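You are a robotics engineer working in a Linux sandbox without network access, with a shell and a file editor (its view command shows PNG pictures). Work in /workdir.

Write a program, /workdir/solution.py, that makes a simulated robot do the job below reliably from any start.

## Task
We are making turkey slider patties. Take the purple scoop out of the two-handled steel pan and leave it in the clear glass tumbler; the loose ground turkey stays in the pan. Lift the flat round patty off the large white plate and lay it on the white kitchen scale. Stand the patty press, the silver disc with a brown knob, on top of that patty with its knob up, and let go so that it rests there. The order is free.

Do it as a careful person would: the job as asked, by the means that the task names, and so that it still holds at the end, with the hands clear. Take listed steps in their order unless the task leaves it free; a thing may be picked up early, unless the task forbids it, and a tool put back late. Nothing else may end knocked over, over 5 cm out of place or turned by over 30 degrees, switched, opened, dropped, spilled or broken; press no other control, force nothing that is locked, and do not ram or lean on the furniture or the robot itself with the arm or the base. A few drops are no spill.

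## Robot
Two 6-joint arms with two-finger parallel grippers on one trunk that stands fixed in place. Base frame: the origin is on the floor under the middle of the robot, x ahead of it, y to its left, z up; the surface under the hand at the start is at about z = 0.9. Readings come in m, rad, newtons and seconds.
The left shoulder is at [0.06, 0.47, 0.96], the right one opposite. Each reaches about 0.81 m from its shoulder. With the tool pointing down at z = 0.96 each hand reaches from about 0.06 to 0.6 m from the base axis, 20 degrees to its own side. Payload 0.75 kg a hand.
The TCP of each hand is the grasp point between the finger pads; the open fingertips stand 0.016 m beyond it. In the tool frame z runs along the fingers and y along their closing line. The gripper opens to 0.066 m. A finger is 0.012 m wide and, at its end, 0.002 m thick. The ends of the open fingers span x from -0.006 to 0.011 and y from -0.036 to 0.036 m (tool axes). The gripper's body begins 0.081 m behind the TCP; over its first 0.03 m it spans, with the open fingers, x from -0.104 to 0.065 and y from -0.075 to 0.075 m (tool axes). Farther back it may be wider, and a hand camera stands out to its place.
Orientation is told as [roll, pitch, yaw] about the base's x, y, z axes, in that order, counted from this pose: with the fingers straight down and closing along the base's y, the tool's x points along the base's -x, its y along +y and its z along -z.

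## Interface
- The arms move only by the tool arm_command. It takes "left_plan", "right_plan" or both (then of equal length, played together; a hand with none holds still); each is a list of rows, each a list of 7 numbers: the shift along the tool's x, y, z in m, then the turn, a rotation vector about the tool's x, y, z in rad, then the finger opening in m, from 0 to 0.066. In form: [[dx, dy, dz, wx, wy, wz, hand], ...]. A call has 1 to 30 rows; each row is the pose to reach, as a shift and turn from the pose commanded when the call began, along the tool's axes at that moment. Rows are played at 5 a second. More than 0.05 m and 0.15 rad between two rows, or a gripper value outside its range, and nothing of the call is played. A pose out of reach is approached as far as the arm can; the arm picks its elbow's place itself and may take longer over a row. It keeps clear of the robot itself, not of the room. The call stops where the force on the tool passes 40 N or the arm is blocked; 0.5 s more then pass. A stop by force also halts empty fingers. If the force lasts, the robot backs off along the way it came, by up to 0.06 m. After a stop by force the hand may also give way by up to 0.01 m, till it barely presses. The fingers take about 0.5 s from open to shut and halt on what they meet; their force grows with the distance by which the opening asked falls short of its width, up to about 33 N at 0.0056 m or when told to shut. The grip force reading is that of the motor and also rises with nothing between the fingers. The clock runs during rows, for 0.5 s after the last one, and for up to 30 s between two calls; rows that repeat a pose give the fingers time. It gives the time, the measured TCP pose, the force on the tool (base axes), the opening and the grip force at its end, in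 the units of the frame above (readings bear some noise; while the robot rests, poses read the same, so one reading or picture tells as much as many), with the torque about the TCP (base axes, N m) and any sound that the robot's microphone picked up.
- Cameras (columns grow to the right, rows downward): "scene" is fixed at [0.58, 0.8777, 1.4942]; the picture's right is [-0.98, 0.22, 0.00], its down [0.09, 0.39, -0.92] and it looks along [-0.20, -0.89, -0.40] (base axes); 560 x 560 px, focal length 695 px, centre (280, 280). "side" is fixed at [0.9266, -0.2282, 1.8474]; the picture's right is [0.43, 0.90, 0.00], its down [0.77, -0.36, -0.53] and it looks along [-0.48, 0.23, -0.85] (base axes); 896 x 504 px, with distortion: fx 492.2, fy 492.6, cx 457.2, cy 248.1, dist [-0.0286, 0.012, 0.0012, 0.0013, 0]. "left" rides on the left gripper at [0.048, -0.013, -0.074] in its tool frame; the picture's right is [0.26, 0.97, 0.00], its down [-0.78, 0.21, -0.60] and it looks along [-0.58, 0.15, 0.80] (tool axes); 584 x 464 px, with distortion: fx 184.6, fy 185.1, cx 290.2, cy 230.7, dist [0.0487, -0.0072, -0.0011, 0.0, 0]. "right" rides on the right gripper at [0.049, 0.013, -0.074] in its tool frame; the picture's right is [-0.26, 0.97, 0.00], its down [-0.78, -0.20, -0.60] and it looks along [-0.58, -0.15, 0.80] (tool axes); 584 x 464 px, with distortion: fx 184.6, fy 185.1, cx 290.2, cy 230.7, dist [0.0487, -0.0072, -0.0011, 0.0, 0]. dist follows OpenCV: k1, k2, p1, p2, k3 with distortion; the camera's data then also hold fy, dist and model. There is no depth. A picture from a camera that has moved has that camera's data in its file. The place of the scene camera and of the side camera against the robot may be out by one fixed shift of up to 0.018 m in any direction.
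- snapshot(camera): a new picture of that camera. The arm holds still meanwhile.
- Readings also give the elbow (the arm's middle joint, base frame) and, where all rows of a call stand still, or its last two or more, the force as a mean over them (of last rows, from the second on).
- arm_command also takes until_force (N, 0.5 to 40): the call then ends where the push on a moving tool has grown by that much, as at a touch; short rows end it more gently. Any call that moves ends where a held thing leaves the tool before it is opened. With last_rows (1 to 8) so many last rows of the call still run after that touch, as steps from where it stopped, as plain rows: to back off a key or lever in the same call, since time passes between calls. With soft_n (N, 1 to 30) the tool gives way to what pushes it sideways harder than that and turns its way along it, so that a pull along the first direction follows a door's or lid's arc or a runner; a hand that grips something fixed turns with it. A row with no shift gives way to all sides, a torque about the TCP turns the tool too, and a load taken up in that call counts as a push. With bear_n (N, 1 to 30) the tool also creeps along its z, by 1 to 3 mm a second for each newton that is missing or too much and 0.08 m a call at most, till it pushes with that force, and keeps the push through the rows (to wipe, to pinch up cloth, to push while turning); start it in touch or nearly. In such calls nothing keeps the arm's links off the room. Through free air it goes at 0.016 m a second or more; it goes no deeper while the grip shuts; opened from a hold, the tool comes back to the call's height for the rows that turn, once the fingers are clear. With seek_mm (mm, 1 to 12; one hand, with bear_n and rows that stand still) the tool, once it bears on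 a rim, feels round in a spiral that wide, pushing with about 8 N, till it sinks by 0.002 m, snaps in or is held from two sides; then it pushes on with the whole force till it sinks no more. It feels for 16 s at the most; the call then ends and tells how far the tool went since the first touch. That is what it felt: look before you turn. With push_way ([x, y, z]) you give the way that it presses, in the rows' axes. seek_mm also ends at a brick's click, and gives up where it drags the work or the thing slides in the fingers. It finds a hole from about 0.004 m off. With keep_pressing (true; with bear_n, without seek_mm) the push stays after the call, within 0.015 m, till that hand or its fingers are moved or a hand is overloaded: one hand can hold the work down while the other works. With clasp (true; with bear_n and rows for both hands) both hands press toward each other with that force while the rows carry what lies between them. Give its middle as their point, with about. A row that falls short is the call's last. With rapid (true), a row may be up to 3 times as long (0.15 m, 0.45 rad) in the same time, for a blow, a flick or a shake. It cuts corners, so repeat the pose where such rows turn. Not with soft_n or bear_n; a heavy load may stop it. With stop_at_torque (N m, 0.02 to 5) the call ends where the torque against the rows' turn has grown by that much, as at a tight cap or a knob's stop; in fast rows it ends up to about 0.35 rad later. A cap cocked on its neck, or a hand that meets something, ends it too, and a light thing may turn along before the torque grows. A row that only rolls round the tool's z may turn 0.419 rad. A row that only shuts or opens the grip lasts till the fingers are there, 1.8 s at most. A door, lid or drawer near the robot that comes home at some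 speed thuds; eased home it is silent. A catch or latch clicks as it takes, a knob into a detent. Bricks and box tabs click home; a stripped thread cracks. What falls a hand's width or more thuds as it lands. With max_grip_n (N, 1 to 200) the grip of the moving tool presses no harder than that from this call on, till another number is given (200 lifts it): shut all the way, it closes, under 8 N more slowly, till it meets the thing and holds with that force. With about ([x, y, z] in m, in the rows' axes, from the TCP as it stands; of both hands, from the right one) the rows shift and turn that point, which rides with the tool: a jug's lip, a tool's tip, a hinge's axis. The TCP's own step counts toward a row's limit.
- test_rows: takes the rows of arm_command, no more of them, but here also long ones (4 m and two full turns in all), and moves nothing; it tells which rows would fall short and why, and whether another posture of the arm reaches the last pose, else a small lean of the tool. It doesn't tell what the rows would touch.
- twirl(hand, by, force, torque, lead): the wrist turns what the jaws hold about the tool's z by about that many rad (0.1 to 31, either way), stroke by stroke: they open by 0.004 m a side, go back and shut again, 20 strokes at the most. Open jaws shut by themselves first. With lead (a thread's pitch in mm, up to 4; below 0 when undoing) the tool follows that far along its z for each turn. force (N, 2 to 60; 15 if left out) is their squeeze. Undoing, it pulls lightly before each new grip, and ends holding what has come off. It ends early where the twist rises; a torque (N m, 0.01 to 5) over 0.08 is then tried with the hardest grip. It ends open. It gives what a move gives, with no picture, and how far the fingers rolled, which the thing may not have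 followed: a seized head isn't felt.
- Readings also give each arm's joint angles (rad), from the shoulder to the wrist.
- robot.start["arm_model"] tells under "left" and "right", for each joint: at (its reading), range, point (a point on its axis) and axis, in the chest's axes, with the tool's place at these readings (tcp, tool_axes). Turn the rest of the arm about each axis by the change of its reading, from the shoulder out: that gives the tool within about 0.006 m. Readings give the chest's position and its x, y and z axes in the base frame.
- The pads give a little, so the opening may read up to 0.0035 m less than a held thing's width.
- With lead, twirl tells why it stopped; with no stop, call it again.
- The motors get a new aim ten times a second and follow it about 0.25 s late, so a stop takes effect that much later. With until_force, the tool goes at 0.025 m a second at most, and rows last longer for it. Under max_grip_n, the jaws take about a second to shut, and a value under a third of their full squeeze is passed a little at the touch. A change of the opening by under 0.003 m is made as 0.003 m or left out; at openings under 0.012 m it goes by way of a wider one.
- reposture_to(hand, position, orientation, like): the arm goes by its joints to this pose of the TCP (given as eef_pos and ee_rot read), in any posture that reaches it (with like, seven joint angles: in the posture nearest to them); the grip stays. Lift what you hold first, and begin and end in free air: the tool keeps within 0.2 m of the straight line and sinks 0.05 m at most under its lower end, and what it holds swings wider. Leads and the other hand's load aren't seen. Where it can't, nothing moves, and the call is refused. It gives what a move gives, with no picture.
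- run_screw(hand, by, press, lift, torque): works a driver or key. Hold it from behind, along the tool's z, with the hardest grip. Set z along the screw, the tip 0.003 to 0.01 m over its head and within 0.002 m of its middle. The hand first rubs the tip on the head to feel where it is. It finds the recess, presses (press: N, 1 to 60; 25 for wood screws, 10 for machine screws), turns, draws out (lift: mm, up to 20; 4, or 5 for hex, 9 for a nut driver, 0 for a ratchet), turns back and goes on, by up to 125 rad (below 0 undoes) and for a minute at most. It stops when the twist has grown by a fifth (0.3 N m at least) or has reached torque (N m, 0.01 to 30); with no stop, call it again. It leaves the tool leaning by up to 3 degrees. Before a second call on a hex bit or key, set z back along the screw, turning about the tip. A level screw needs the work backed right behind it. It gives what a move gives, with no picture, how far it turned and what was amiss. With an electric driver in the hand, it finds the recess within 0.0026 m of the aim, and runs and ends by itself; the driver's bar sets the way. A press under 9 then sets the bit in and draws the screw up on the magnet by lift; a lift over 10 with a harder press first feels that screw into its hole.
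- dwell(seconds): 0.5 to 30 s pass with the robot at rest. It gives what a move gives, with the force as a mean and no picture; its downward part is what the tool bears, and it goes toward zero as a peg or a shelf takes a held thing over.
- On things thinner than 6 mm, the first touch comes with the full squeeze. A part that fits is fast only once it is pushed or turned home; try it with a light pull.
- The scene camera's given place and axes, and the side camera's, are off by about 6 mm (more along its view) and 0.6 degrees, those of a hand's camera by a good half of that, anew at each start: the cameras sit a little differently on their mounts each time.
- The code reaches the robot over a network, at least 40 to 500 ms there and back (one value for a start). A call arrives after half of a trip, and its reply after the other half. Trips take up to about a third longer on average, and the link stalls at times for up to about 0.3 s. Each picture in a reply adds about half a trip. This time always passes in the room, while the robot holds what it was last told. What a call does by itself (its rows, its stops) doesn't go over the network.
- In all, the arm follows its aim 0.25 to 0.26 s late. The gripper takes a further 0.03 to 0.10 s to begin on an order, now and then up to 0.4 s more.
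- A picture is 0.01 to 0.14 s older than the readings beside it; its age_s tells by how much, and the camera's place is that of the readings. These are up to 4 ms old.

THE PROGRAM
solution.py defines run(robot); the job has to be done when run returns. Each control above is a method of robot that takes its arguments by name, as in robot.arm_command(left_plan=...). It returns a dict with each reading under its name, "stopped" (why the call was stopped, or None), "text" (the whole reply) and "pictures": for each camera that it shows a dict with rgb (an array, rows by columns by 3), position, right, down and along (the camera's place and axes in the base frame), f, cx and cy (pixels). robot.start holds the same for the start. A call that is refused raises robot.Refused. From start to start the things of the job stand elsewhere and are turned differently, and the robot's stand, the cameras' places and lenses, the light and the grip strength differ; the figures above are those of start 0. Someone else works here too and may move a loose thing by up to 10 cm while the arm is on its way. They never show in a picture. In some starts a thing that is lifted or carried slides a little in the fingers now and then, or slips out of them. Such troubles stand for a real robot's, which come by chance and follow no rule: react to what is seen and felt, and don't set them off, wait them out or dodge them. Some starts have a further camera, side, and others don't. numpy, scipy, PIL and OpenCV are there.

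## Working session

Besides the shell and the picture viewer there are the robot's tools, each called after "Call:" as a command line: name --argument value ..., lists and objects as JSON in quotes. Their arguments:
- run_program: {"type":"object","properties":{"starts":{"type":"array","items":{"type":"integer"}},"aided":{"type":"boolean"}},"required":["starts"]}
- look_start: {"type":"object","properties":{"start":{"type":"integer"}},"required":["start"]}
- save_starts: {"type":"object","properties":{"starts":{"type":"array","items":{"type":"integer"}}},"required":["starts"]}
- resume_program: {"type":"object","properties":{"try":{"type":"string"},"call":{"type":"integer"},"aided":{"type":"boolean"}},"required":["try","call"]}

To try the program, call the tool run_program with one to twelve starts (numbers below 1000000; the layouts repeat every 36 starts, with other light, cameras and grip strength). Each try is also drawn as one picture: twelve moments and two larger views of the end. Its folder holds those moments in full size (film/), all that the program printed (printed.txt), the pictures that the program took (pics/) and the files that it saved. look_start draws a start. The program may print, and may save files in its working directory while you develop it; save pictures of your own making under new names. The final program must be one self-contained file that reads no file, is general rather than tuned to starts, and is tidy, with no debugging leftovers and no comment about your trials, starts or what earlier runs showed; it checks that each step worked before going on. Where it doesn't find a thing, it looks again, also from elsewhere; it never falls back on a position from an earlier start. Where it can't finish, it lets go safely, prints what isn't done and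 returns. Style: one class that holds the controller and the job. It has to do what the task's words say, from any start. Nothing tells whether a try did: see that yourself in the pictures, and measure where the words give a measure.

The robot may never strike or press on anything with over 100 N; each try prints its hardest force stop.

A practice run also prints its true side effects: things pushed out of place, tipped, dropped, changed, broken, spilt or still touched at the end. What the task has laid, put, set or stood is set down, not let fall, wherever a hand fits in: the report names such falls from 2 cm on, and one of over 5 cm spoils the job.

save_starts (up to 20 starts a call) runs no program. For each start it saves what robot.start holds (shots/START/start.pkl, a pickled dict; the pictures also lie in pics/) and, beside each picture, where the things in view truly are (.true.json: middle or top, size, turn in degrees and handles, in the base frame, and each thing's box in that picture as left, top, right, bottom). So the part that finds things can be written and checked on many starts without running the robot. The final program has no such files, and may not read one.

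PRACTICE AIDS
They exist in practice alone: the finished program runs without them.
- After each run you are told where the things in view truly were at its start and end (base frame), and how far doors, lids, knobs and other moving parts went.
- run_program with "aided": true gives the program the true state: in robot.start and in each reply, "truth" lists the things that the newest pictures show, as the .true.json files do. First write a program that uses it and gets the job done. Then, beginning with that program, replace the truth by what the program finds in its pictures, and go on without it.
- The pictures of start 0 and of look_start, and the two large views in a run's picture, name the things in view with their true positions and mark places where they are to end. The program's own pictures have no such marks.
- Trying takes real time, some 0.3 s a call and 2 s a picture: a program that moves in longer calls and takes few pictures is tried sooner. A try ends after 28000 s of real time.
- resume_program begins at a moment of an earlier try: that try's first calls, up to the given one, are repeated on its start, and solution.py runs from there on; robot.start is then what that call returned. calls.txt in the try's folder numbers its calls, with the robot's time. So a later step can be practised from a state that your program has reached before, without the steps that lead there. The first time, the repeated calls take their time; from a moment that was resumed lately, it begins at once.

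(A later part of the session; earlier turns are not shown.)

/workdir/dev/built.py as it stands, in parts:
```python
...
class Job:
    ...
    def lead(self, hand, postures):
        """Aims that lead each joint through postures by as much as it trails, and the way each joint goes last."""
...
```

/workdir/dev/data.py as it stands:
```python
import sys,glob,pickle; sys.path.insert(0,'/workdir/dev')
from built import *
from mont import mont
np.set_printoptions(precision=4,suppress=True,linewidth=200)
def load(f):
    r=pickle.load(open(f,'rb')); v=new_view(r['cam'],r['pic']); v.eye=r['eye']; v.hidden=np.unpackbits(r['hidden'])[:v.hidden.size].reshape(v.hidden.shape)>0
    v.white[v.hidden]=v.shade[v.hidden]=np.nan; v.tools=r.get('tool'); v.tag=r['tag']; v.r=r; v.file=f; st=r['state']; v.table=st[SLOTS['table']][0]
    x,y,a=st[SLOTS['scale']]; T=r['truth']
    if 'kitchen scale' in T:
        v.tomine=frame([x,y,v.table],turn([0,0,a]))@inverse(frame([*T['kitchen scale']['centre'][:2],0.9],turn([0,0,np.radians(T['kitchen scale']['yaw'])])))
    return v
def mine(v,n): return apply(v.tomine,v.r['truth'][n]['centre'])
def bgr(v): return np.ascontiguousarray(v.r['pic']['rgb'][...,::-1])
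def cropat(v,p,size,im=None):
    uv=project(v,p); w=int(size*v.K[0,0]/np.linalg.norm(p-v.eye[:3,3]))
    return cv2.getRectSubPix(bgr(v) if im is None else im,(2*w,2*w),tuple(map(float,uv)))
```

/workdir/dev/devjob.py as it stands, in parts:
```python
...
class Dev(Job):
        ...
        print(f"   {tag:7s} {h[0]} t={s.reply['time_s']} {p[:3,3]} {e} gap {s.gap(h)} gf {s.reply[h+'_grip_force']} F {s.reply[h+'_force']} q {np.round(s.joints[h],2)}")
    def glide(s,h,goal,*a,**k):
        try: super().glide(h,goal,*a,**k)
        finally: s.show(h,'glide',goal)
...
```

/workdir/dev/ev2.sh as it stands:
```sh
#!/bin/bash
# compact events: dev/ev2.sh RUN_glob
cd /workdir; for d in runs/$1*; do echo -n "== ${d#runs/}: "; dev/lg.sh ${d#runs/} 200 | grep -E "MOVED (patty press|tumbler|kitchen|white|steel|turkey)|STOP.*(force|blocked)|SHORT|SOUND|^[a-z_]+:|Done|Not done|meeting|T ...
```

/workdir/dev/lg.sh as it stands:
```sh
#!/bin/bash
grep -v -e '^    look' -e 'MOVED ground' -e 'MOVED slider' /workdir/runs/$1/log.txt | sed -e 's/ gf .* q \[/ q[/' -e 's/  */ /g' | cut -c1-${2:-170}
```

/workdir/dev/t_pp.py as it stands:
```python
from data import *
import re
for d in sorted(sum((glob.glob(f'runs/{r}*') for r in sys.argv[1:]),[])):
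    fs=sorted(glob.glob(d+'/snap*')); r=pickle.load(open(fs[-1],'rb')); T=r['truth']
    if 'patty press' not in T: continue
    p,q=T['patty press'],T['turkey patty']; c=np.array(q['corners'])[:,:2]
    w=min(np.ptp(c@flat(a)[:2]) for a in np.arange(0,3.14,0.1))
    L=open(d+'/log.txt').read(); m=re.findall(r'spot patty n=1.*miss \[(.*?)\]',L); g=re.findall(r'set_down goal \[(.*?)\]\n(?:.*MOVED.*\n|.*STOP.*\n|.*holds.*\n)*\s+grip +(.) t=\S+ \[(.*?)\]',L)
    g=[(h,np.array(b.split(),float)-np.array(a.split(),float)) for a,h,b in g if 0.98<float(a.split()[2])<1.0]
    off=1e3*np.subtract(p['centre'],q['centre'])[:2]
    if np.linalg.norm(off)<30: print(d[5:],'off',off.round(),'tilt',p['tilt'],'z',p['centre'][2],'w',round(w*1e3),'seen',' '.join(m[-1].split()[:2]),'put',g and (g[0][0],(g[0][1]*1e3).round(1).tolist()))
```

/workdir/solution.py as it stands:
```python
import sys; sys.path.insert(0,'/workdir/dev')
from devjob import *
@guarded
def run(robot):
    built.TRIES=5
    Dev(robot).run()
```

Call:
run_program --starts '[96,97,98,99,100,101,102,103,104,105,106,107]' --aided true

```text
start 96: the program ran to its end; ended at 372 s after 174 calls; force stops 0; side effects: none; picture: runs/035_start96/film.png
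truly, at the start (base frame, m): purple portion scoop middle [0.704, -0.173, 0.984], turned 45.0 degrees; tumbler middle [0.492, 0.016, 0.946], turned 18.0 degrees; turkey patty middle [0.5, -0.43, 0.915]; kitchen scale pan top [0.42, -0.162, 0.918], turned 0.0 degrees; patty press middle [0.347, 0.126, 0.937], turned 118.0 degrees; kitchen scale middle [0.42, -0.18, 0.909], turned 0.0 degrees; kitchen scale tare button middle [0.475, -0.266, 0.919], slid to -0.0 (shut 0.0, open 0.002); white patty plate middle [0.5, -0.43, 0.912], turned -90.0 degrees
truly, at the end (base frame, m): purple portion scoop middle [0.481, -0.006, 0.976], turned 63.0 degrees; tumbler middle [0.492, 0.016, 0.946], turned 18.0 degrees; turkey patty middle [0.423, -0.16, 0.926]; kitchen scale pan top [0.42, -0.162, 0.918], turned 0.0 degrees; patty press middle [0.421, -0.165, 0.972], turned 94.0 degrees; white patty plate middle [0.5, -0.43, 0.912], turned -90.0 degrees
truly, parts that move: kitchen scale tare button slides from 0 (shut) to 2 (open) mm: -0 at the start, -0 to -0 on the way, -0 at the end

start 97: the program ran to its end; ended at 492 s after 258 calls; force stops 0; side effects: none; picture: runs/035_start97/film.png
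truly, at the start (base frame, m): purple portion scoop middle [0.654, -0.023, 0.984], turned 45.0 degrees; tumbler middle [0.445, 0.162, 0.946], turned -48.0 degrees; turkey patty middle [0.45, -0.28, 0.915]; kitchen scale pan top [0.37, -0.012, 0.918], turned 0.0 degrees; patty press middle [0.291, 0.23, 0.937], turned 166.0 degrees; kitchen scale middle [0.37, -0.03, 0.909], turned 0.0 degrees; kitchen scale tare button middle [0.425, -0.116, 0.919], slid to -0.0 (shut 0.0, open 0.002); white patty plate middle [0.45, -0.28, 0.912], turned -90.0 degrees
truly, at the end (base frame, m): purple portion scoop middle [0.436, 0.138, 0.977], turned 63.0 degrees; tumbler middle [0.445, 0.162, 0.946], turned -48.0 degrees; turkey patty middle [0.372, -0.013, 0.926]; kitchen scale pan top [0.37, -0.012, 0.918], turned 0.0 degrees; patty press middle [0.363, -0.012, 0.972], turned 159.0 degrees; white patty plate middle [0.45, -0.28, 0.912], turned -90.0 degrees
truly, parts that move: kitchen scale tare button slides from 0 (shut) to 2 (open) mm: -0 at the start, -0 to -0 on the way, -0 at the end

start 98: the program ran to its end; ended at 399 s after 174 calls; force stops 0; side effects: none; picture: runs/035_start98/film.png
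truly, at the start (base frame, m): purple portion scoop middle [0.654, -0.023, 0.984], turned 45.0 degrees; tumbler middle [0.431, 0.154, 0.946], turned -110.0 degrees; turkey patty middle [0.45, -0.28, 0.915]; kitchen scale pan top [0.37, -0.012, 0.918], turned 0.0 degrees; patty press middle [0.31, 0.183, 0.937], turned 87.0 degrees; kitchen scale middle [0.37, -0.03, 0.909], turned 0.0 degrees; kitchen scale tare button middle [0.425, -0.116, 0.919], slid to -0.0 (shut 0.0, open 0.002); white patty plate middle [0.45, -0.28, 0.912], turned -90.0 degrees
truly, at the end (base frame, m): purple portion scoop middle [0.43, 0.129, 0.976], turned 89.0 degrees; tumbler middle [0.431, 0.154, 0.946], turned -110.0 degrees; turkey patty middle [0.378, -0.017, 0.925]; kitchen scale pan top [0.37, -0.012, 0.918], turned 0.0 degrees; patty press middle [0.377, -0.017, 0.972], turned 80.0 degrees; white patty plate middle [0.45, -0.28, 0.912], turned -90.0 degrees
truly, parts that move: kitchen scale tare button slides from 0 (shut) to 2 (open) mm: -0 at the start, -0 to -0 on the way, -0 at the end

start 99: the program ran to its end; ended at 394 s after 174 calls; force stops 0; side effects: none; picture: runs/035_start99/film.png
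truly, at the start (base frame, m): purple portion scoop middle [0.704, -0.173, 0.984], turned 45.0 degrees; tumbler middle [0.435, 0.008, 0.946], turned -52.0 degrees; turkey patty middle [0.5, -0.43, 0.915]; kitchen scale pan top [0.42, -0.162, 0.918], turned 0.0 degrees; patty press middle [0.404, 0.149, 0.937], turned -28.0 degrees; kitchen scale middle [0.42, -0.18, 0.909], turned 0.0 degrees; kitchen scale tare button middle [0.475, -0.266, 0.919], slid to -0.0 (shut 0.0, open 0.002); white patty plate middle [0.5, -0.43, 0.912], turned -90.0 degrees
truly, at the end (base frame, m): purple portion scoop middle [0.428, -0.015, 0.976], turned 73.0 degrees; tumbler middle [0.435, 0.008, 0.946], turned -52.0 degrees; turkey patty middle [0.422, -0.162, 0.926]; kitchen scale pan top [0.42, -0.162, 0.918], turned 0.0 degrees; patty press middle [0.422, -0.161, 0.973], turned 20.0 degrees; white patty plate middle [0.5, -0.43, 0.912], turned -90.0 degrees
truly, parts that move: kitchen scale tare button slides from 0 (shut) to 2 (open) mm: -0 at the start, -0 to -0 on the way, -0 at the end

start 100: the program ran to its end; ended at 392 s after 181 calls; force stops 0; side effects: none; picture: runs/035_start100/film.png
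truly, at the start (base frame, m): purple portion scoop middle [0.654, 0.027, 0.984], turned 45.0 degrees; tumbler middle [0.441, 0.325, 0.946], turned 61.0 degrees; turkey patty middle [0.45, -0.23, 0.915]; kitchen scale pan top [0.37, 0.038, 0.918], turned 0.0 degrees; patty press middle [0.303, 0.308, 0.937], turned -90.0 degrees; kitchen scale middle [0.37, 0.02, 0.909], turned 0.0 degrees; kitchen scale tare button middle [0.425, -0.066, 0.919], slid to -0.0 (shut 0.0, open 0.002); white patty plate middle [0.45, -0.23, 0.912], turned -90.0 degrees
truly, at the end (base frame, m): purple portion scoop middle [0.454, 0.303, 0.976], turned 119.0 degrees; tumbler middle [0.441, 0.325, 0.946], turned 61.0 degrees; turkey patty middle [0.374, 0.037, 0.926]; kitchen scale pan top [0.37, 0.038, 0.918], turned 0.0 degrees; patty press middle [0.374, 0.037, 0.972], turned -110.0 degrees
truly, parts that move: kitchen scale tare button slides from 0 (shut) to 2 (open) mm: -0 at the start, -0 to -0 on the way, -0 at the end

start 101: the program ran to its end; ended at 417 s after 213 calls; force stops 0; side effects: none; picture: runs/035_start101/film.png
truly, at the start (base frame, m): purple portion scoop middle [0.654, -0.023, 0.984], turned 45.0 degrees; tumbler middle [0.487, 0.246, 0.946], turned 69.0 degrees; turkey patty middle [0.45, -0.28, 0.915]; kitchen scale pan top [0.37, -0.012, 0.918], turned 0.0 degrees; patty press middle [0.288, 0.286, 0.937], turned -172.0 degrees; kitchen scale middle [0.37, -0.03, 0.909], turned 0.0 degrees; kitchen scale tare button middle [0.425, -0.116, 0.919], slid to -0.0 (shut 0.0, open 0.002); white patty plate middle [0.45, -0.28, 0.912], turned -90.0 degrees
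truly, at the end (base frame, m): purple portion scoop middle [0.503, 0.227, 0.976], turned 131.0 degrees; tumbler middle [0.487, 0.246, 0.946], turned 69.0 degrees; kitchen scale pan top [0.37, -0.012, 0.918], turned 0.0 degrees; patty press middle [0.372, -0.01, 0.972], turned 169.0 degrees; white patty plate middle [0.45, -0.28, 0.912], turned -90.0 degrees
truly, parts that move: kitchen scale tare button slides from 0 (shut) to 2 (open) mm: -0 at the start, -0 to -0 on the way, -0 at the end

start 102: the program ran to its end; ended at 389 s after 183 calls; force stops 0; side effects: none; picture: runs/035_start102/film.png
truly, at the start (base frame, m): purple portion scoop middle [0.654, 0.027, 0.984], turned 45.0 degrees; tumbler middle [0.496, 0.299, 0.946], turned -9.0 degrees; turkey patty middle [0.45, -0.23, 0.915]; kitchen scale pan top [0.37, 0.038, 0.918], turned 0.0 degrees; patty press middle [0.296, 0.251, 0.937], turned 6.0 degrees; kitchen scale middle [0.37, 0.02, 0.909], turned 0.0 degrees; kitchen scale tare button middle [0.425, -0.066, 0.919], slid to -0.0 (shut 0.0, open 0.002); white patty plate middle [0.45, -0.23, 0.912], turned -90.0 degrees
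truly, at the end (base frame, m): purple portion scoop middle [0.484, 0.277, 0.976], turned 59.0 degrees; tumbler middle [0.496, 0.299, 0.946], turned -9.0 degrees; turkey patty middle [0.373, 0.04, 0.926]; kitchen scale pan top [0.37, 0.038, 0.918], turned 0.0 degrees; patty press middle [0.369, 0.04, 0.972], turned -6.0 degrees
truly, parts that move: kitchen scale tare button slides from 0 (shut) to 2 (open) mm: -0 at the start, -0 to -0 on the way, -0 at the end

start 103: the program ran to its end; ended at 348 s after 174 calls; force stops 0; side effects: none; picture: runs/035_start103/film.png
truly, at the start (base frame, m): purple portion scoop middle [0.654, -0.123, 0.984], turned 45.0 degrees; tumbler middle [0.478, 0.135, 0.946], turned 164.0 degrees; turkey patty middle [0.45, -0.38, 0.915]; kitchen scale pan top [0.37, -0.112, 0.918], turned 0.0 degrees; patty press middle [0.32, 0.092, 0.937], turned -174.0 degrees; kitchen scale middle [0.37, -0.13, 0.909], turned 0.0 degrees; kitchen scale tare button middle [0.425, -0.216, 0.919], slid to -0.0 (shut 0.0, open 0.002); white patty plate middle [0.45, -0.38, 0.912], turned -90.0 degrees
truly, at the end (base frame, m): purple portion scoop middle [0.471, 0.111, 0.976], turned 74.0 degrees; tumbler middle [0.478, 0.135, 0.946], turned 164.0 degrees; turkey patty middle [0.372, -0.109, 0.926]; kitchen scale pan top [0.37, -0.112, 0.918], turned 0.0 degrees; patty press middle [0.37, -0.114, 0.972], turned 170.0 degrees; white patty plate middle [0.45, -0.38, 0.912], turned -90.0 degrees
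truly, parts that move: kitchen scale tare button slides from 0 (shut) to 2 (open) mm: -0 at the start, -0 to -0 on the way, -0 at the end

start 104: the program ran to its end; ended at 426 s after 197 calls; force stops 0; side effects: none; picture: runs/035_start104/film.png
truly, at the start (base frame, m): purple portion scoop middle [0.704, -0.173, 0.984], turned 45.0 degrees; tumbler middle [0.522, 0.121, 0.946], turned 63.0 degrees; turkey patty middle [0.5, -0.43, 0.915]; kitchen scale pan top [0.42, -0.162, 0.918], turned 0.0 degrees; patty press middle [0.395, 0.0, 0.937], turned -100.0 degrees; kitchen scale middle [0.42, -0.18, 0.909], turned 0.0 degrees; kitchen scale tare button middle [0.475, -0.266, 0.919], slid to -0.0 (shut 0.0, open 0.002); white patty plate middle [0.5, -0.43, 0.912], turned -90.0 degrees
truly, at the end (base frame, m): purple portion scoop middle [0.516, 0.097, 0.976], turned 75.0 degrees; tumbler middle [0.522, 0.121, 0.946], turned 63.0 degrees; turkey patty middle [0.421, -0.159, 0.926]; kitchen scale pan top [0.42, -0.162, 0.918], turned 0.0 degrees; patty press middle [0.421, -0.157, 0.972], turned -123.0 degrees; white patty plate middle [0.5, -0.43, 0.912], turned -90.0 degrees
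truly, parts that move: kitchen scale tare button slides from 0 (shut) to 2 (open) mm: -0 at the start, -0 to -0 on the way, -0 at the end

start 105: the program ran to its end; ended at 389 s after 196 calls; force stops 0; side effects: none; picture: runs/035_start105/film.png
truly, at the start (base frame, m): purple portion scoop middle [0.654, -0.023, 0.984], turned 45.0 degrees; tumbler middle [0.463, 0.199, 0.946], turned -114.0 degrees; turkey patty middle [0.45, -0.28, 0.915]; kitchen scale pan top [0.37, -0.012, 0.918], turned 0.0 degrees; patty press middle [0.284, 0.188, 0.937], turned 81.0 degrees; kitchen scale tare button middle [0.425, -0.116, 0.919], slid to -0.0 (shut 0.0, open 0.002); kitchen scale middle [0.37, -0.03, 0.909], turned 0.0 degrees; white patty plate middle [0.45, -0.28, 0.912], turned -90.0 degrees
truly, at the end (base frame, m): purple portion scoop middle [0.456, 0.175, 0.976], turned 75.0 degrees; tumbler middle [0.463, 0.199, 0.946], turned -114.0 degrees; turkey patty middle [0.372, -0.011, 0.926]; kitchen scale pan top [0.37, -0.012, 0.918], turned 0.0 degrees; patty press middle [0.375, -0.01, 0.972], turned 77.0 degrees; white patty plate middle [0.45, -0.28, 0.912], turned -90.0 degrees
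truly, parts that move: kitchen scale tare button slides from 0 (shut) to 2 (open) mm: -0 at the start, -0 to -0 on the way, -0 at the end

start 106: the program ran to its end; ended at 411 s after 186 calls; force stops 0; side effects: none; picture: runs/035_start106/film.png
truly, at the start (base frame, m): purple portion scoop middle [0.704, -0.173, 0.984], turned 45.0 degrees; tumbler middle [0.513, 0.141, 0.946], turned 90.0 degrees; turkey patty middle [0.5, -0.43, 0.915]; kitchen scale pan top [0.42, -0.162, 0.918], turned 0.0 degrees; patty press middle [0.354, 0.08, 0.937], turned -81.0 degrees; kitchen scale middle [0.42, -0.18, 0.909], turned 0.0 degrees; kitchen scale tare button middle [0.475, -0.266, 0.919], slid to -0.0 (shut 0.0, open 0.002); white patty plate middle [0.5, -0.43, 0.912], turned -90.0 degrees
truly, at the end (base frame, m): purple portion scoop middle [0.506, 0.117, 0.976], turned 74.0 degrees; tumbler middle [0.513, 0.141, 0.946], turned 90.0 degrees; turkey patty middle [0.421, -0.162, 0.926]; kitchen scale pan top [0.42, -0.162, 0.918], turned 0.0 degrees; patty press middle [0.42, -0.16, 0.973], turned -102.0 degrees; white patty plate middle [0.5, -0.43, 0.912], turned -90.0 degrees
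truly, parts that move: kitchen scale tare button slides from 0 (shut) to 2 (open) mm: -0 at the start, -0 to -0 on the way, -0 at the end

start 107: the program ran to its end; ended at 402 s after 185 calls; force stops 0; side effects: none; picture: runs/035_start107/film.png
truly, at the start (base frame, m): purple portion scoop middle [0.654, -0.123, 0.984], turned 45.0 degrees; tumbler middle [0.43, 0.049, 0.946], turned -71.0 degrees; turkey patty middle [0.45, -0.38, 0.915]; kitchen scale pan top [0.37, -0.112, 0.918], turned 0.0 degrees; patty press middle [0.329, 0.182, 0.937], turned 35.0 degrees; kitchen scale middle [0.37, -0.13, 0.909], turned 0.0 degrees; kitchen scale tare button middle [0.425, -0.216, 0.919], slid to -0.0 (shut 0.0, open 0.002); white patty plate middle [0.45, -0.38, 0.912], turned -90.0 degrees
truly, at the end (base frame, m): purple portion scoop middle [0.374, 0.082, 0.976], turned 75.0 degrees; tumbler middle [0.38, 0.106, 0.946], turned -75.0 degrees; turkey patty middle [0.373, -0.11, 0.926]; kitchen scale pan top [0.37, -0.112, 0.918], turned 0.0 degrees; patty press middle [0.371, -0.107, 0.973], turned -3.0 degrees; white patty plate middle [0.45, -0.38, 0.912], turned -90.0 degrees
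truly, parts that move: kitchen scale tare button slides from 0 (shut) to 2 (open) mm: -0 at the start, -0 to -0 on the way, -0 at the end
```

```bash
cd /workdir; dev/ev2.sh 035 600; PYTHONPATH=$PYTHONPATH:dev python dev/t_pp.py 035
```

```text
== 035_start100:  turkey patty -> [.373 .038 .93] None| turkey patty -> [.374 .037 .925] None|Done.|

== 035_start101: lp: patty lost r| turkey patty -> [.447 -.276 .915] None| turkey patty -> [.372 -.008 .927] None| steel mixing pan -> [.742 .043 .969] 0| steel mixing pan -> [.744 .05 .969] 0|Done.|

== 035_start102:  turkey patty -> [.372 .04 .928] None|Done.|

== 035_start103: Done.|

== 035_start104:  patty press -> [.358 .053 .938] 0| patty press -> [.35 .064 .938] 0|sp: press is no longer where it was|Done.|

== 035_start105: lp: patty lost r| turkey patty -> [.372 -.011 .927] None|Done.|

== 035_start106: Done.|

== 035_start107:  tumbler -> [.38 .106 .946] 0|Done.|

== 035_start96: Done.|

== 035_start97: lp: patty lost r| turkey patty -> [.372 -.013 .927] None| patty press -> [.363 -.012 .972] 4|ms: scoop lost r| truth scoop {centre: [.657 -.03 1.0] yaw: 42.0 tilt: 38}|Done.|

== 035_start98:  turkey patty -> [.378 -.018 .927] None|Done.|

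== 035_start99: Done.|

035_start100 off [0. 0.] tilt 1 z 0.972 w 42 seen -0.5 -0.8 put ('l', [-0.1, -0.4, -0.7])
035_start101 off [ 0. -2.] tilt 1 z 0.972 w 39 seen 0. -1.1 put ('l', [0.8, -0.4, -4.8])
035_start102 off [-4.  0.] tilt 1 z 0.972 w 40 seen -0.3 0.6 put ('l', [-0.2, -1.3, -0.2])
035_start103 off [-2. -5.] tilt 5 z 0.972 w 38 seen -1.1 -1.4 put ('r', [-0.3, 0.1, 0.4])
035_start104 off [0. 2.] tilt 1 z 0.972 w 31 seen -0.7 -0.1 put []
035_start105 off [3. 1.] tilt 2 z 0.972 w 30 seen -0.4 -1.1 put ('l', [0.1, -0.5, -3.5])
035_start106 off [-1.  2.] tilt 1 z 0.973 w 34 seen -1.1 -0.4 put ('r', [-1.1, 3.1, -0.4])
035_start107 off [-2.  3.] tilt 2 z 0.973 w 31 seen -0.2 0.2 put ('l', [2.3, -0.3, 0.8])
035_start96 off [-2. -5.] tilt 4 z 0.972 w 30 seen -0.7 -0.6 put []
035_start97 off [-9.  1.] tilt 4 z 0.972 w 38 seen -1.3 -0.1 put []
035_start98 off [-1.  0.] tilt 1 z 0.972 w 50 seen -0.6 -1.7 put ('l', [0.7, 0.9, -2.7])
035_start99 off [0. 1.] tilt 0 z 0.973 w 30 seen -1.4 1. put ('r', [2.0, 0.8, 3.3])
```

```bash
cd /workdir; dev/lg.sh 035_start101 200 | sed -n '/STEP lay_patty/,$p' | grep -v "^    look" | head -90
```

```text
STEP lay_patty
 spot patty n=1 half 0.12 -> [ 0.4506 -0.2729 0.9138] z[0. 0. 1.] miss [-0.2 0.9 0. ] (0.0s)
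 grip r t=111.1 [ 0.4559 -0.2842 1.0511] gap 0.0659 q[ 0.43 0.12 1.45 -0.01 1.39 0.02]
 travel r t=112.3 [ 0.4544 -0.2717 0.9965] err [ 1. -0.1 -1.3] [-0. 0.2 -0.2] gap 0.0659 q[ 0.46 0.29 1.39 -0.02 1.49 0.05]
 travel r t=114.1 [ 0.4543 -0.2712 0.9961] err [ 0. 0.4 -1.6] [-0. 0.3 0.4] gap 0.0659 q[ 0.46 0.29 1.39 -0.02 1.49 0.34]
 glide r t=115.9 [ 0.4544 -0.2709 0.9666] err [-0. -0. -0.1] [-0.1 -0.1 0.1] gap 0.0659 q[ 0.46 0.3 1.47 -0.02 1.39 0.35]
 glide r t=117.5 [ 0.4544 -0.2703 0.9467] err [-0.1 0.3 0.1] [-0. -0. -0.2] gap 0.0659 q[ 0.47 0.32 1.51 -0.02 1.33 0.36]
 glide r t=119.8 [ 0.455 -0.2708 0.9256] err [ 0.6 -0.2 3. ] [ 0.1 -0.3 0.3] gap 0.0659 q[ 0.46 0.34 1.56 -0.02 1.26 0.35]
 STOP stopped in row 2 (right hand): the held thing left the tool; the commanded pose is now the [array([-0.39, -0.47, 1.55, 0.09, 1.85, -0.07]), array([ 0.46, 0.34, 1.56, -0.03, 1.26, 0.35])]
 holds right patty True 0.0371 [ 0.4524 -0.275 0.9226] z[-0. 0.01 1. ] miss [-1.2 -3.7 8. ] top 11 corners [-4, -2, 2, 1]
 grip r t=125.6 [ 0.4558 -0.2731 0.9246] gap 0.0371 q[ 0.46 0.34 1.56 -0.03 1.26 0.35]
 holds right patty True 0.0371 [ 0.4525 -0.2751 0.9227] z[-0. 0.01 1. ] miss [-1.1 -3.8 8.1] top 11 corners [-4, -2, 2, 1]
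 glide r t=127.4 [ 0.4536 -0.2712 0.9288] err [-0.8 -0.6 -5.8] [-0.3 0.4 -0.2] gap 0.0367 q[ 0.46 0.34 1.55 -0.02 1.29 0.36]
 glide r t=129.6 [ 0.4545 -0.2704 0.9572] err [ 0. 0.2 -5.4] [-0.5 1. 0.2] gap 0.0367 q[ 0.47 0.32 1.47 -0.02 1.39 0.35]
 holds right patty False 0.0367 [ 0.4514 -0.2724 0.9553] z[0.02 0.01 1. ] miss [-1.7 -3.2 14.8] top 19 corners [-13, -10, 6, 3]
lay_patty: the patty is not in the right hand
 -> None
STEP recover
 holds right patty False 0.0367 [ 0.4515 -0.2724 0.9552] z[0.02 0.01 1. ] miss [-1.8 -3.4 14.8] top 20 corners [-14, -11, 6, 3]
 MOVED turkey patty [0.451, -0.276, 0.942] -> [0.447, -0.276, 0.915] None call 63 tools [array([0.27, 0.55, 1.2 ]), array([ 0.45, -0.27, 0.96])]
 grip r t=131.5 [ 0.455 -0.269 0.9617] gap 0.0655 q[ 0.47 0.31 1.47 -0.01 1.39 0.36]
 -> None
MARK mark_03_lay_patty.pkl 64 t 133.7
STEP lay_patty
 spot patty n=1 half 0.12 -> [ 0.4487 -0.2705 0.9134] z[0. 0. 1.] miss [-0.2 -1. 0. ] (0.0s)
 spot patty n=1 half 0.12 -> [ 0.4486 -0.2702 0.9134] z[0. 0. 1.] miss [ 0. -0.3 0. ] (0.0s)
 grip r t=140.5 [ 0.4534 -0.2836 1.0524] gap 0.0655 q[ 0.43 0.12 1.45 -0.01 1.4 0.01]
 travel r t=141.7 [ 0.4512 -0.2694 0.9972] err [-0.1 -0.5 -0.2] [-0. -0.2 0.1] gap 0.0655 q[ 0.47 0.28 1.4 -0.02 1.48 0.05]
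 travel r t=143.4 [ 0.4513 -0.269 0.9973] err [-0.5 0.6 0. ] [-0.1 0.2 0.4] gap 0.0655 q[ 0.47 0.28 1.4 -0.02 1.49 0.34]
 glide r t=145.3 [ 0.4515 -0.27 0.965 ] err [-0. -1.1 -1.3] [ 0. -0. -0.] gap 0.0655 q[ 0.47 0.3 1.48 -0.02 1.39 0.34]
 glide r t=146.9 [ 0.4519 -0.2686 0.9463] err [ 0.1 0.2 -0. ] [ 0.1 0.1 -0.3] gap 0.0655 q[ 0.47 0.32 1.52 -0.01 1.33 0.35]
 glide r t=148.9 [ 0.4523 -0.2678 0.922 ] err [ 0.5 1. -0.3] [ 0.1 -0.1 -0.1] gap 0.0655 q[ 0.47 0.34 1.56 -0.02 1.26 0.35]
 grip r t=152.5 [ 0.4521 -0.2687 0.921 ] gap 0.0374 q[ 0.47 0.34 1.57 -0.02 1.26 0.35]
 holds right patty True 0.0374 [ 0.4485 -0.2697 0.9223] z[0. 0. 1.] miss [-0.3 -2.8 8. ] top 11 corners [-6, -2, 1, 1]
 STOP stopped in row 1 (right hand): the held thing left the tool; the commanded pose is now the [array([-0.39, -0.47, 1.55, 0.1 , 1.84, -0.07]), array([ 0.47, 0.34, 1.56, -0.02, 1.27, 0.35])]
 holds right patty True 0.0367 [ 0.4485 -0.2701 0.9249] z[0. 0.01 1. ] miss [-0.3 -2.2 9.7] top 12 corners [-5, -2, 2, 2]
 glide r t=156.8 [ 0.4522 -0.2682 0.9327] err [ 0.5 0.6 -1.5] [-0.2 0.3 0. ] gap 0.0367 q[ 0.47 0.34 1.54 -0.02 1.3 0.35]
 glide r t=158.8 [ 0.4517 -0.2688 0.9621] err [-0. 0. -0.1] [-0.2 0.1 0.1] gap 0.0367 q[ 0.47 0.31 1.48 -0.02 1.38 0.35]
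 holds right patty True 0.0367 [ 0.4482 -0.2698 0.9634] z[0. 0. 1.] miss [-0.8 -1.9 9.2] top 11 corners [-6, -4, 1, 1]
 travel r t=163.5 [ 0.3706 -0.0046 0.9605] err [-1.6 -0.4 -5.5] [-0.4 0.5 -0.4] gap 0.0367 q[ 0.99 0.66 0.91 -0.05 1.46 0.27]
 holds right patty True 0.0367 [ 0.3685 -0.0079 0.9613] z[-0.1 -0.1 0.99] miss [-2.2 -4.3 10. ] top 13 corners [-2, 2, -4, -3]
 glide r t=164.8 [ 0.3715 -0.0047 0.9545] err [-0.8 -0.2 -3.6] [-0.3 0.2 0.3] gap 0.0367 q[ 0.99 0.66 0.93 -0.05 1.44 0.26]
 set_down goal [ 0.3723 -0.0046 0.9381]
 MOVED turkey patty [0.372, -0.009, 0.931] -> [0.372, -0.008, 0.927] None call 91 tools [array([0.27, 0.55, 1.2 ]), array([ 0.37, -0. , 0.94])]
 grip r t=168.1 [ 0.3729 -0.0048 0.9372] gap 0.0655 q[ 0.99 0.67 0.98 -0.05 1.38 0.27]
 glide r t=169.9 [ 0.3687 -0.0102 0.9878] err [ 1. -0.2 1.2] [ 0.2 -0.3 -0.2] gap 0.0655 q[ 0.99 0.62 0.88 -0.05 1.51 0.27]
 -> False
MARK mark_04_lay_patty.pkl 92 t 169.9
STEP lay_patty
 spot patty n=1 half 0.12 -> [ 0.3729 -0.0037 0.9253] z[0. 0. 1.] miss [ 0.2 -1.1 0. ] (0.0s)
 -> True
MARK mark_05_stand_press.pkl 95 t 172.3
STEP stand_press
 spot press n=3 half 0.12 -> [0.2879 0.2929 0.9385] z[0.02 0. 1. ] miss [0.3 1.7 3.5] (1.8s)
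 spot patty n=1 half 0.12 -> [ 0.3729 -0.0036 0.9251] z[0. 0. 1.] miss [ 0. -1.1 0. ] (0.0s)
 grip l t=207.4 [0.266 0.5481 1.2052] gap 0.0659 q[-0.4 -0.48 1.54 0.11 1.84 -0.08]
 travel l t=210.4 [0.2709 0.3073 1.0153] err [-1.8 1. -2.3] [0.8 0.8 0.6] gap 0.0659 q[ 0.63 -0.54 2.26 0.1 1.03 -0.01]
 glide l t=212.4 [0.282 0.2958 0.9779] err [-1.3 -0.7 -2.2] [0. 0.3 0.2] gap 0.0659 q[ 0.64 -0.45 2.33 0.1 0.87 -0.01]
 glide l t=214.1 [0.2887 0.29 0.9611] err [-1. -0.9 -0.8] [-0. 0.5 0.6] gap 0.0659 q[ 0.64 -0.4 2.35 0.11 0.79 -0.01]
 grip l t=215.5 [0.2893 0.2906 0.9607] gap 0.0374 q[ 0.63 -0.4 2.36 0.11 0.78 -0.02]
 holds left press True 0.0374 [0.2886 0.2925 0.9381] z[0.02 0. 1. ] miss [0.1 0.3 2. ] 
 glide l t=217.7 [0.2905 0.2923 0.9892] err [ 0.8 1.4 -2.8] [0.9 0.2 0.4] gap 0.0374 q[ 0.64 -0.43 2.28 0.09 0.9 -0.01]
 travel l t=221.8 [ 0.3737 -0.0052 1.0113] err [ 1.2 0.2 -7.8] [0.6 0.3 0.2] gap 0.0374 q[0.97 0.49 1.08 0.08 1.17 0.01]
 holds left press True 0.0374 [ 0.3739 -0.0035 0.9887] z[ 0.01 -0.01 1. ] miss [-0.1 0.4 2.5] 
 glide l t=224.3 [ 0.3721 -0.0059 0.9985] err [ 0.8 -0.4 -10.8] [ 0.8 0.7 -0.3] gap 0.0374 q[0.97 0.49 1.11 0.09 1.14 0. ]
 set_down goal [ 0.3713 -0.0055 0.9953]
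 grip l t=227.0 [ 0.3721 -0.0059 0.9905] gap 0.0655 q[0.97 0.48 1.16 0.08 1.09 0.01]
 glide l t=229.0 [0.3631 0.0084 1.0329] err [ 1.5 -1.5 -3.8] [0.5 0.3 0. ] gap 0.0655 q[0.97 0.42 1.12 0.08 1.2 0.01]
 -> False
MARK mark_06_stand_press.pkl 121 t 229.0
STEP stand_press
 spot press n=3 half 0.12 -> [ 0.3735 -0.0042 0.9731] z[0. 0. 1.] miss [0.6 0.6 2.5] (1.5s)
 -> True
MARK mark_07_move_scoop.pkl 128 t 246.2
STEP move_scoop
 spot tumbler n=5 half 0.12 -> [0.4869 0.2529 0.9446] z[0. 0. 1.] miss [0.3 1.2 0. ] (0.1s)
 spot scoop n=5 half 0.12 -> [ 0.6557 -0.0156 0.9839] z[ 0.43 0.43 -0.79] miss [0.9 1. 1.2] (0.9s)
 truth scoop {'centre': [0.654, -0.023, 0.984], 'yaw': 45.0, 'tilt': 54}
 grip l t=290.7 [0.2648 0.546 1.2015] gap 0.0503 q[-0.4 -0.49 1.56 0.11 1.84 -0.08]
 travel l t=298.8 [ 0.5865 -0.016 1.0353] err [ 2.2 -0.5 -9.7] [ 0.9 1.1 -0.2] gap 0.0503 q[ 0.81 0.7 1.2 -2.19 0.38 1.69]
 glide l t=300.6 [ 0.6131 -0.0256 1.0359] err [ 3.8 4.5 -3.2] [1.2 0.2 0.7] gap 0.0503 q[ 0.79 0.8 1.01 -2. 0.33 1.46]
 glide l t=302.4 [ 0.6286 -0.0375 1.0395] err [ 2.4 2.9 -2.4] [0.9 0.1 0.5] gap 0.0503 q[ 0.79 0.9 0.83 -1.82 0.29 1.27]
 MOVED purple portion scoop [0.654, -0.023, 0.984] -> [0.643, -0.017, 0.982] 51 call 154 tools [array([ 0.62, -0.03, 1.02]), array([ 0.26, -0.55, 1.21])]
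 MOVED steel mixing pan [0.751, 0.05, 0.969] -> [0.742, 0.043, 0.969] 0 call 154 tools [array([ 0.62, -0.03, 1.02]), array([ 0.26, -0.55, 1.21])]
 glide l t=303.9 [ 0.6151 -0.0265 1.0173] err [ 5.8 3.6 -21.8] [2. 0.6 0.3] gap 0.0511 q[ 0.79 0.83 1.01 -2.06 0.33 1.52]
 glide l t=306.2 [ 0.6233 -0.0446 1.0403] err [-2.9 -4.1 -1.6] [ 0.8 -0.2 -0.3] gap 0.0503 q[ 0.8 0.9 0.82 -1.83 0.29 1.28]
 glide l t=307.6 [ 0.6113 -0.0308 1.021 ] err [ 2. -0.7 -18.1] [1. 1.2 0.1] gap 0.0503 q[ 0.8 0.83 1.01 -2.03 0.32 1.51]
 glide l t=309.7 [ 0.6261 -0.039 1.0402] err [-0.1 1.5 -1.7] [0.7 0.2 0.1] gap 0.0503 q[ 0.79 0.89 0.84 -1.84 0.29 1.29]
 MOVED steel mixing pan [0.742, 0.043, 0.969] -> [0.744, 0.05, 0.969] 0 call 158 tools [array([ 0.63, -0.04, 1.04]), array([ 0.26, -0.55, 1.21])]
 grip l t=311.3 [ 0.6276 -0.0387 1.0379] gap 0.0086 q[ 0.79 0.9 0.83 -1.83 0.28 1.28]
```

```bash
cd /workdir; cat > dev/t_ap.py <<'E'
import sys,re,glob,numpy as np
for run in sys.argv[1:]:
  for d in sorted(glob.glob(f'runs/{run}_*')):
    try: L=open(d+'/log.txt').read().splitlines()
    except: continue
    out=[];on=False
    for l in L:
        if 'truth scoop' in l: on=1; seq=[]
        elif on and 'travel' in l: seq=[]; on=2
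        elif on==2 and 'glide' in l:
            m=re.search(r'err \[([^\]]*)\]',l); seq.append(round(float(np.linalg.norm([float(x) for x in m.group(1).split()]))))
            q=re.search(r' q \[([^\]]*)\]',l).group(1)
        elif on==2 and 'MOVED' in l: seq.append('M'+l.split()[1][:3])
        elif on==2 and 'grip' in l: out.append((l.split()[1],seq,[round(float(x),1) for x in q.split()])); on=False
    print(d[5:],*out)
E
python dev/t_ap.py 035 034 033 032 031 030| sed -e "s/[',]//g"
```

```text
035_start100 (l [3 1] [0.8 0.8 0.9 -1.8 0.3 -2.0])
035_start101 (l [7 4 Mpur Mste 23 5 18 2 Mste] [0.8 0.9 0.8 -1.8 0.3 1.3])
035_start102 (l [4 2] [0.8 0.8 1.0 -1.8 0.5 -1.9])
035_start103 (r [1 1] [0.4 0.5 1.5 2.3 0.5 -2.5])
035_start104 (r [7 2] [0.3 0.6 1.4 2.1 0.6 0.9])
035_start105 (r [6 1] [0.6 0.7 1.3 2.7 0.4 -2.7])
035_start106 (r [4 5 2 1] [0.3 0.7 1.4 2.5 0.8 -2.6])
035_start107 (r [4 3] [0.4 0.5 1.2 0.7 0.5 2.3])
035_start96 (r [2 1] [0.3 0.6 1.0 0.7 0.6 -0.8])
035_start97 (r [3 1] [0.6 0.7 0.9 0.4 0.5 -0.5]) (r [3 4 2 1] [0.8 0.8 0.8 -0.9 0.9 2.3])
035_start98 (r [6 1] [0.6 0.7 1.2 2.6 0.4 -2.6])
035_start99 (r [2 1] [0.3 0.6 1.0 0.6 0.7 2.4])
034_start85 (r [1 1] [0.4 0.5 1.6 2.5 0.6 0.7])
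034_start86 (r [4 1] [0.6 0.7 0.9 0.2 0.5 -0.2])
034_start89 (r [2 1] [0.5 0.6 1.1 0.5 0.5 2.6])
034_start91 (r [22 Mpur Mste 19 Mpur 8 6 4 1] [0.6 0.7 0.9 0.3 0.5 -0.2])
034_start92 (r [6 2] [0.4 0.5 1.6 2.6 0.6 0.6])
034_start93 (r [1 0] [0.6 0.7 0.9 0.2 0.5 -0.1])
034_start94 (r [3 3] [0.2 0.4 1.2 -0.1 0.9 -1.9])
034_start95 (r [2 2] [0.3 0.6 1.2 1.1 0.5 2.0])
033_start74
033_start76
033_start88
033_start89
032_start84 (r [1 2] [0.4 0.5 1.6 2.5 0.5 0.7]) (r [2 1] [0.4 0.5 1.5 2.5 0.6 -2.5])
032_start85 (r [3 3] [0.4 0.5 1.5 2.5 0.6 0.7]) (r [1 1] [0.4 0.5 1.5 2.1 0.5 -2.1])
032_start86 (r [10 3] [0.6 0.7 0.9 0.2 0.5 -0.2]) (l [9 5 19 2] [0.8 1.0 0.8 -2.3 0.5 1.6])
032_start87 (l [4 1] [0.8 1.0 0.8 -2.4 0.4 1.8]) (l [4 1] [0.7 0.7 0.8 -0.2 0.6 2.5])
032_start88 (r [3 2] [0.6 0.7 1.2 2.8 0.4 -2.7]) (r [3 2] [0.5 0.7 1.2 2.6 0.5 -2.7])
032_start89 (r [7 3 2 1] [0.5 0.6 1.1 0.5 0.5 -0.5]) (r [2 6 6 5 3 3] [0.7 0.8 1.0 -0.6 1.3 -1.4])
032_start90 (r [4 1] [0.4 0.6 1.5 2.4 0.6 0.7]) (r [3 9 5 9 3 9] [0.4 0.8 0.7 0.3 1.4 -0.2])
032_start91
032_start92 (r [11 4 1 1] [0.4 0.5 1.6 2.6 0.6 0.6])
032_start93 (r [3 3] [0.6 0.7 0.9 0.2 0.5 -0.1]) (r [3 2] [0.5 0.6 1.4 2.8 0.5 -2.7])
032_start94 (r [1 1] [0.2 0.4 1.2 -0.0 0.9 -1.9]) (r [1 1] [0.3 0.3 1.6 -0.1 1.0 -1.6])
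032_start95 (r [4 0] [0.2 0.6 1.4 2.0 0.5 1.1]) (r [4 Mpur Mste 1] [0.3 0.6 1.4 2.1 0.4 0.9])
031_start72 (r [10 3 5 2] [0.4 0.5 1.6 2.5 0.6 -2.6]) (r [3 2] [0.6 0.7 0.9 -0.6 1.0 -1.4]) (r [4 1 Mste] [0.4 0.6 0.9 0.5 0.9 1.2])
031_start73 (r [3 1] [0.5 0.6 1.4 2.7 0.6 -2.7])
031_start74 (r [3 2] [0.6 0.7 0.8 0.3 0.6 -0.2]) (l [6 2] [0.7 0.8 0.9 0.5 0.6 -0.6])
031_start75 (r [5 2] [0.4 0.5 1.3 0.9 0.5 2.2]) (r [4 1] [0.6 0.7 0.9 0.1 1.3 -2.9])
031_start76 (r [5 2] [0.4 0.5 1.6 2.5 0.5 0.7])
031_start77 (r [5 1] [0.6 0.7 0.8 0.3 0.6 -0.2]) (r [2 2] [0.6 0.6 1.3 0.3 0.7 -0.4]) (r [10 2] [0.7 0.7 1.0 0.0 1.0 0.1])
031_start78 (r [5 2] [0.6 0.8 0.8 0.4 0.7 -0.3]) (r [2 4 3 3 1 3] [0.2 0.3 1.9 1.2 0.9 -1.9])
031_start79 (r [8 3] [0.4 0.5 1.6 2.7 0.7 -2.7]) (r [1 1] [0.8 0.7 1.0 -0.1 1.0 0.1])
031_start80 (r [6 2] [0.6 0.8 0.8 0.2 0.7 -0.3]) (r [1 1] [0.6 0.7 0.9 0.2 0.5 2.8]) (l [8 3 Mpur 18 Mpur 2] [0.8 0.9 0.8 -1.9 0.5 1.0])
031_start81 (r [1 2] [0.4 0.5 1.2 0.6 0.5 -0.6]) (r [4 1] [0.7 0.7 1.0 0.1 1.5 2.7])
031_start82 (r [2 1] [0.4 0.5 1.3 0.8 0.5 2.3]) (r [4 3 3 2] [0.9 0.7 0.9 0.0 1.4 1.9]) (r [2 2] [0.9 0.7 0.9 0.1 1.4 -1.2])
031_start83 (r [1 1] [0.5 0.5 1.2 0.5 0.5 -0.4])
030_start41
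030_start42
030_start44
030_start50
030_start52
030_start56
030_start63
030_start65
```

```bash
cd /workdir; dev/lg.sh 034_start91 200 | sed -n '/truth scoop/,$p' | grep -v "^    look" | head -16; dev/lg.sh 032_start86 200 | sed -n '/truth scoop/,$p' | grep -E "(glide|travel|grip) l" | head -8; head -c 1500 runs/035_start101/calls.txt; ls runs/035_start101 | grep -v snap | head -30
```

```text
 truth scoop {'centre': [0.654, -0.023, 0.984], 'yaw': 45.0, 'tilt': 54}
 grip r t=344.7 [ 0.5849 -0.0971 1.128 ] gap 0.0499 q[0.62 0.59 0.65 0.01 1.09 0.07]
 travel r t=346.9 [ 0.6021 -0.0781 1.0497] err [ 2.5 4. -22.1] [-1. 1.3 0.1] gap 0.0499 q[ 0.6 0.52 1.16 0.3 0.45 -0.22]
 glide r t=348.5 [ 0.6172 -0.063 1.0261] err [ -0.7 2. -22.3] [-1.5 1.4 -0.1] gap 0.0499 q[ 0.61 0.63 1.05 0.26 0.47 -0.18]
 MOVED purple portion scoop [0.654, -0.023, 0.984] -> [0.668, -0.016, 0.986] 52 call 178 tools [array([0.27, 0.55, 1.2 ]), array([ 0.63, -0.05, 1.03])]
 MOVED steel mixing pan [0.751, 0.05, 0.969] -> [0.759, 0.056, 0.971] 1 call 178 tools [array([0.27, 0.55, 1.2 ]), array([ 0.63, -0.05, 1.03])]
 glide r t=350.5 [ 0.6335 -0.0531 1.0281] err [ 0.2 -0.8 -18.9] [-0.5 2.2 -0.5] gap 0.0502 q[ 0.6 0.7 0.91 0.26 0.51 -0.15]
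 MOVED purple portion scoop [0.668, -0.016, 0.986] -> [0.668, -0.016, 0.982] 51 call 179 tools [array([0.27, 0.55, 1.2 ]), array([ 0.62, -0.06, 1.04])]
 glide r t=352.1 [ 0.6186 -0.0637 1.0401] err [ 0.7 1.3 -8.3] [-0.4 0.8 -0.2] gap 0.0499 q[ 0.6 0.61 1.03 0.27 0.48 -0.18]
 glide r t=353.7 [ 0.6345 -0.0526 1.0525] err [ 1.2 -0.3 5.5] [ 0.3 -0.4 -0.2] gap 0.0499 q[ 0.6 0.69 0.89 0.25 0.51 -0.16]
 glide r t=355.1 [ 0.6183 -0.0641 1.0445] err [ 0.4 0.9 -3.8] [0.1 0.3 0.1] gap 0.0499 q[ 0.6 0.61 1.04 0.29 0.47 -0.2 ]
 glide r t=356.7 [ 0.633 -0.0522 1.0484] err [-0.3 0.1 1.3] [0.3 0. 0. ] gap 0.0499 q[ 0.6 0.68 0.9 0.26 0.5 -0.17]
 grip r t=358.1 [ 0.6328 -0.0512 1.0484] gap 0.025 q[ 0.6 0.69 0.9 0.26 0.5 -0.16]
 holds right scoop True 0.025 [ 0.6592 -0.0248 0.9873] z[ 0.44 0.44 -0.78] miss [-8.5 -7.6 6.2] 
 glide r t=360.5 [ 0.6208 -0.0661 1.0839] err [ 1.4 -0.1 -2.6] [ 0.2 -0. -0.2] gap 0.025 q[ 0.6 0.6 0.94 0.24 0.55 -0.15]
 holds right scoop True 0.025 [ 0.6211 -0.0648 1.1109] z[ 0.44 0.43 -0.79] miss [-8.2 -7. 6.8] 
 grip l t=427.2 [0.2702 0.5499 1.1972] gap 0.0499 q[-0.38 -0.46 1.56 0.01 1.82 -0.05]
 travel l t=437.1 [ 0.5759 -0.0213 1.0286] err [-0.2 2.8 -6.7] [ 0.4 1.5 -0.4] gap 0.0499 q[ 0.87 0.77 1.23 -2.44 0.61 1.9 ]
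 glide l t=439.1 [ 0.6065 -0.0366 1.0303] err [-0.7 2.7 -8.5] [-0.6 1.6 0.2] gap 0.0499 q[ 0.85 0.89 0.99 -2.34 0.51 1.79]
 glide l t=441.1 [ 0.6232 -0.0482 1.0398] err [-0.8 0.7 -4.5] [-0.1 0.8 0. ] gap 0.0499 q[ 0.84 0.98 0.79 -2.24 0.44 1.65]
 glide l t=442.5 [ 0.6046 -0.0425 1.0202] err [ -2.7 -3.1 -18.7] [ 1.5 1.7 -1.1] gap 0.0499 q[ 0.85 0.9 0.99 -2.36 0.49 1.78]
 glide l t=444.7 [ 0.6239 -0.0482 1.0422] err [ 0. 0.7 -2.1] [-0.3 0.1 0.1] gap 0.0499 q[ 0.84 0.98 0.78 -2.26 0.45 1.65]
 grip l t=446.1 [ 0.6244 -0.0482 1.0418] gap 0.0115 q[ 0.84 0.99 0.78 -2.26 0.44 1.65]
 glide l t=448.5 [ 0.6077 -0.0619 1.0778] err [-0.5 -1.2 -4.6] [ 0.2 0.7 -0.3] gap 0.0115 q[ 0.87 0.94 0.74 -2.06 0.41 1.43]
1 0.9 s reposture_to
2 1.7 s reposture_to
3 3.3 s arm_command
4 5.6 s arm_command
5 5.7 s snapshot
6 7.0 s arm_command
7 9.2 s arm_command
8 9.4 s snapshot
9 11.7 s arm_command
10 12.0 s snapshot
11 16.0 s arm_command
12 16.1 s snapshot
13 20.2 s arm_command
14 20.4 s snapshot
15 24.3 s arm_command
16 24.4 s snapshot
17 28.2 s arm_command
18 28.3 s snapshot
19 35.1 s arm_command
20 38.0 s arm_command
21 38.0 s snapshot
22 44.4 s arm_command
23 45.4 s arm_command
24 49.0 s arm_command
25 49.1 s snapshot
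26 51.5 s arm_command
27 51.6 s snapshot
28 55.2 s arm_command
29 55.3 s snapshot
30 59.5 s arm_command
31 59.6 s snapshot
32 63.4 s arm_command
33 63.5 s snapshot
34 67.5 s arm_command
35 67.7 s snapshot
36 74.4 s arm_command
37 77.1 s arm_command
38 77.4 s snapshot
39 84.2 s arm_command
40 89.0 s arm_command
41 89.1 s snapshot
42 89.3 s snapshot
43 106.3 s arm_command
44 109.5 s arm_command
45 109.7 s snapshot
46 111.1 s arm_command
47 112.3 s arm_command
48 112.5 s snapshot
49 114.1 s arm_command
50 114.2 s snapshot
51 115.9 s arm_command
52 117.5 s arm_command
53 119.8 s arm_command
54 123.3 s arm_command
55 124.1 s reposture_to
56 124.3 s snapshot
57 125.6 s arm_command
58 125.7 s snapshot
59 127.4 s arm_command
60 129.6 s arm_command
61 129.7 s snapshot
62 129.9 s snapshot
63 131.5 s arm_command
64 133.7 s arm_command
65 134.8 s arm_command
66 136.4 s arm_command
67 136.5 s snapshot
68 137.6 s arm_command
69 138.9 s arm_command
70 139.0 s snapshot
71 140.5 s arm_command
7calls.txt
film
film.png
log.txt
mark_01_begin.pkl
mark_02_lay_patty.pkl
mark_03_lay_patty.pkl
mark_04_lay_patty.pkl
mark_05_stand_press.pkl
mark_06_stand_press.pkl
mark_07_move_scoop.pkl
mark_08_move_scoop.pkl
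mark_09_lay_patty.pkl
mark_10_stand_press.pkl
pics
printed.txt
solution.py
start.pkl
```

```bash
cd /workdir; python - <<'E'
s=open('dev/devjob.py').read()
s=s.replace("    def glide(s,h,goal,*a,**k):","""    def lead(s,h,postures):
        r=super().lead(h,postures); s.led=(r[0][-1],r[1],s.joints[h].copy(),s.trail[h].copy()); return r
    def follow(s,h,postures,free=True):
        super().follow(h,postures,free)
        with open('trail.pkl','ab') as f: pickle.dump((h,free,s.held[h].name if h in s.held else None,s.joints[h].copy(),*s.led),f)
    def glide(s,h,goal,*a,**k):""",1)
open('dev/devjob.py','w').write(s)
E
cat > dev/sol_noside.py <<'E'
import sys; sys.path.insert(0,'/workdir/dev')
from devjob import *
@guarded
def run(robot):
    built.TRIES=5
    j=Dev(robot); j.fixed=['scene']; j.run()
E
cp dev/sol_noside.py solution.py
```

```text
(no output)
```

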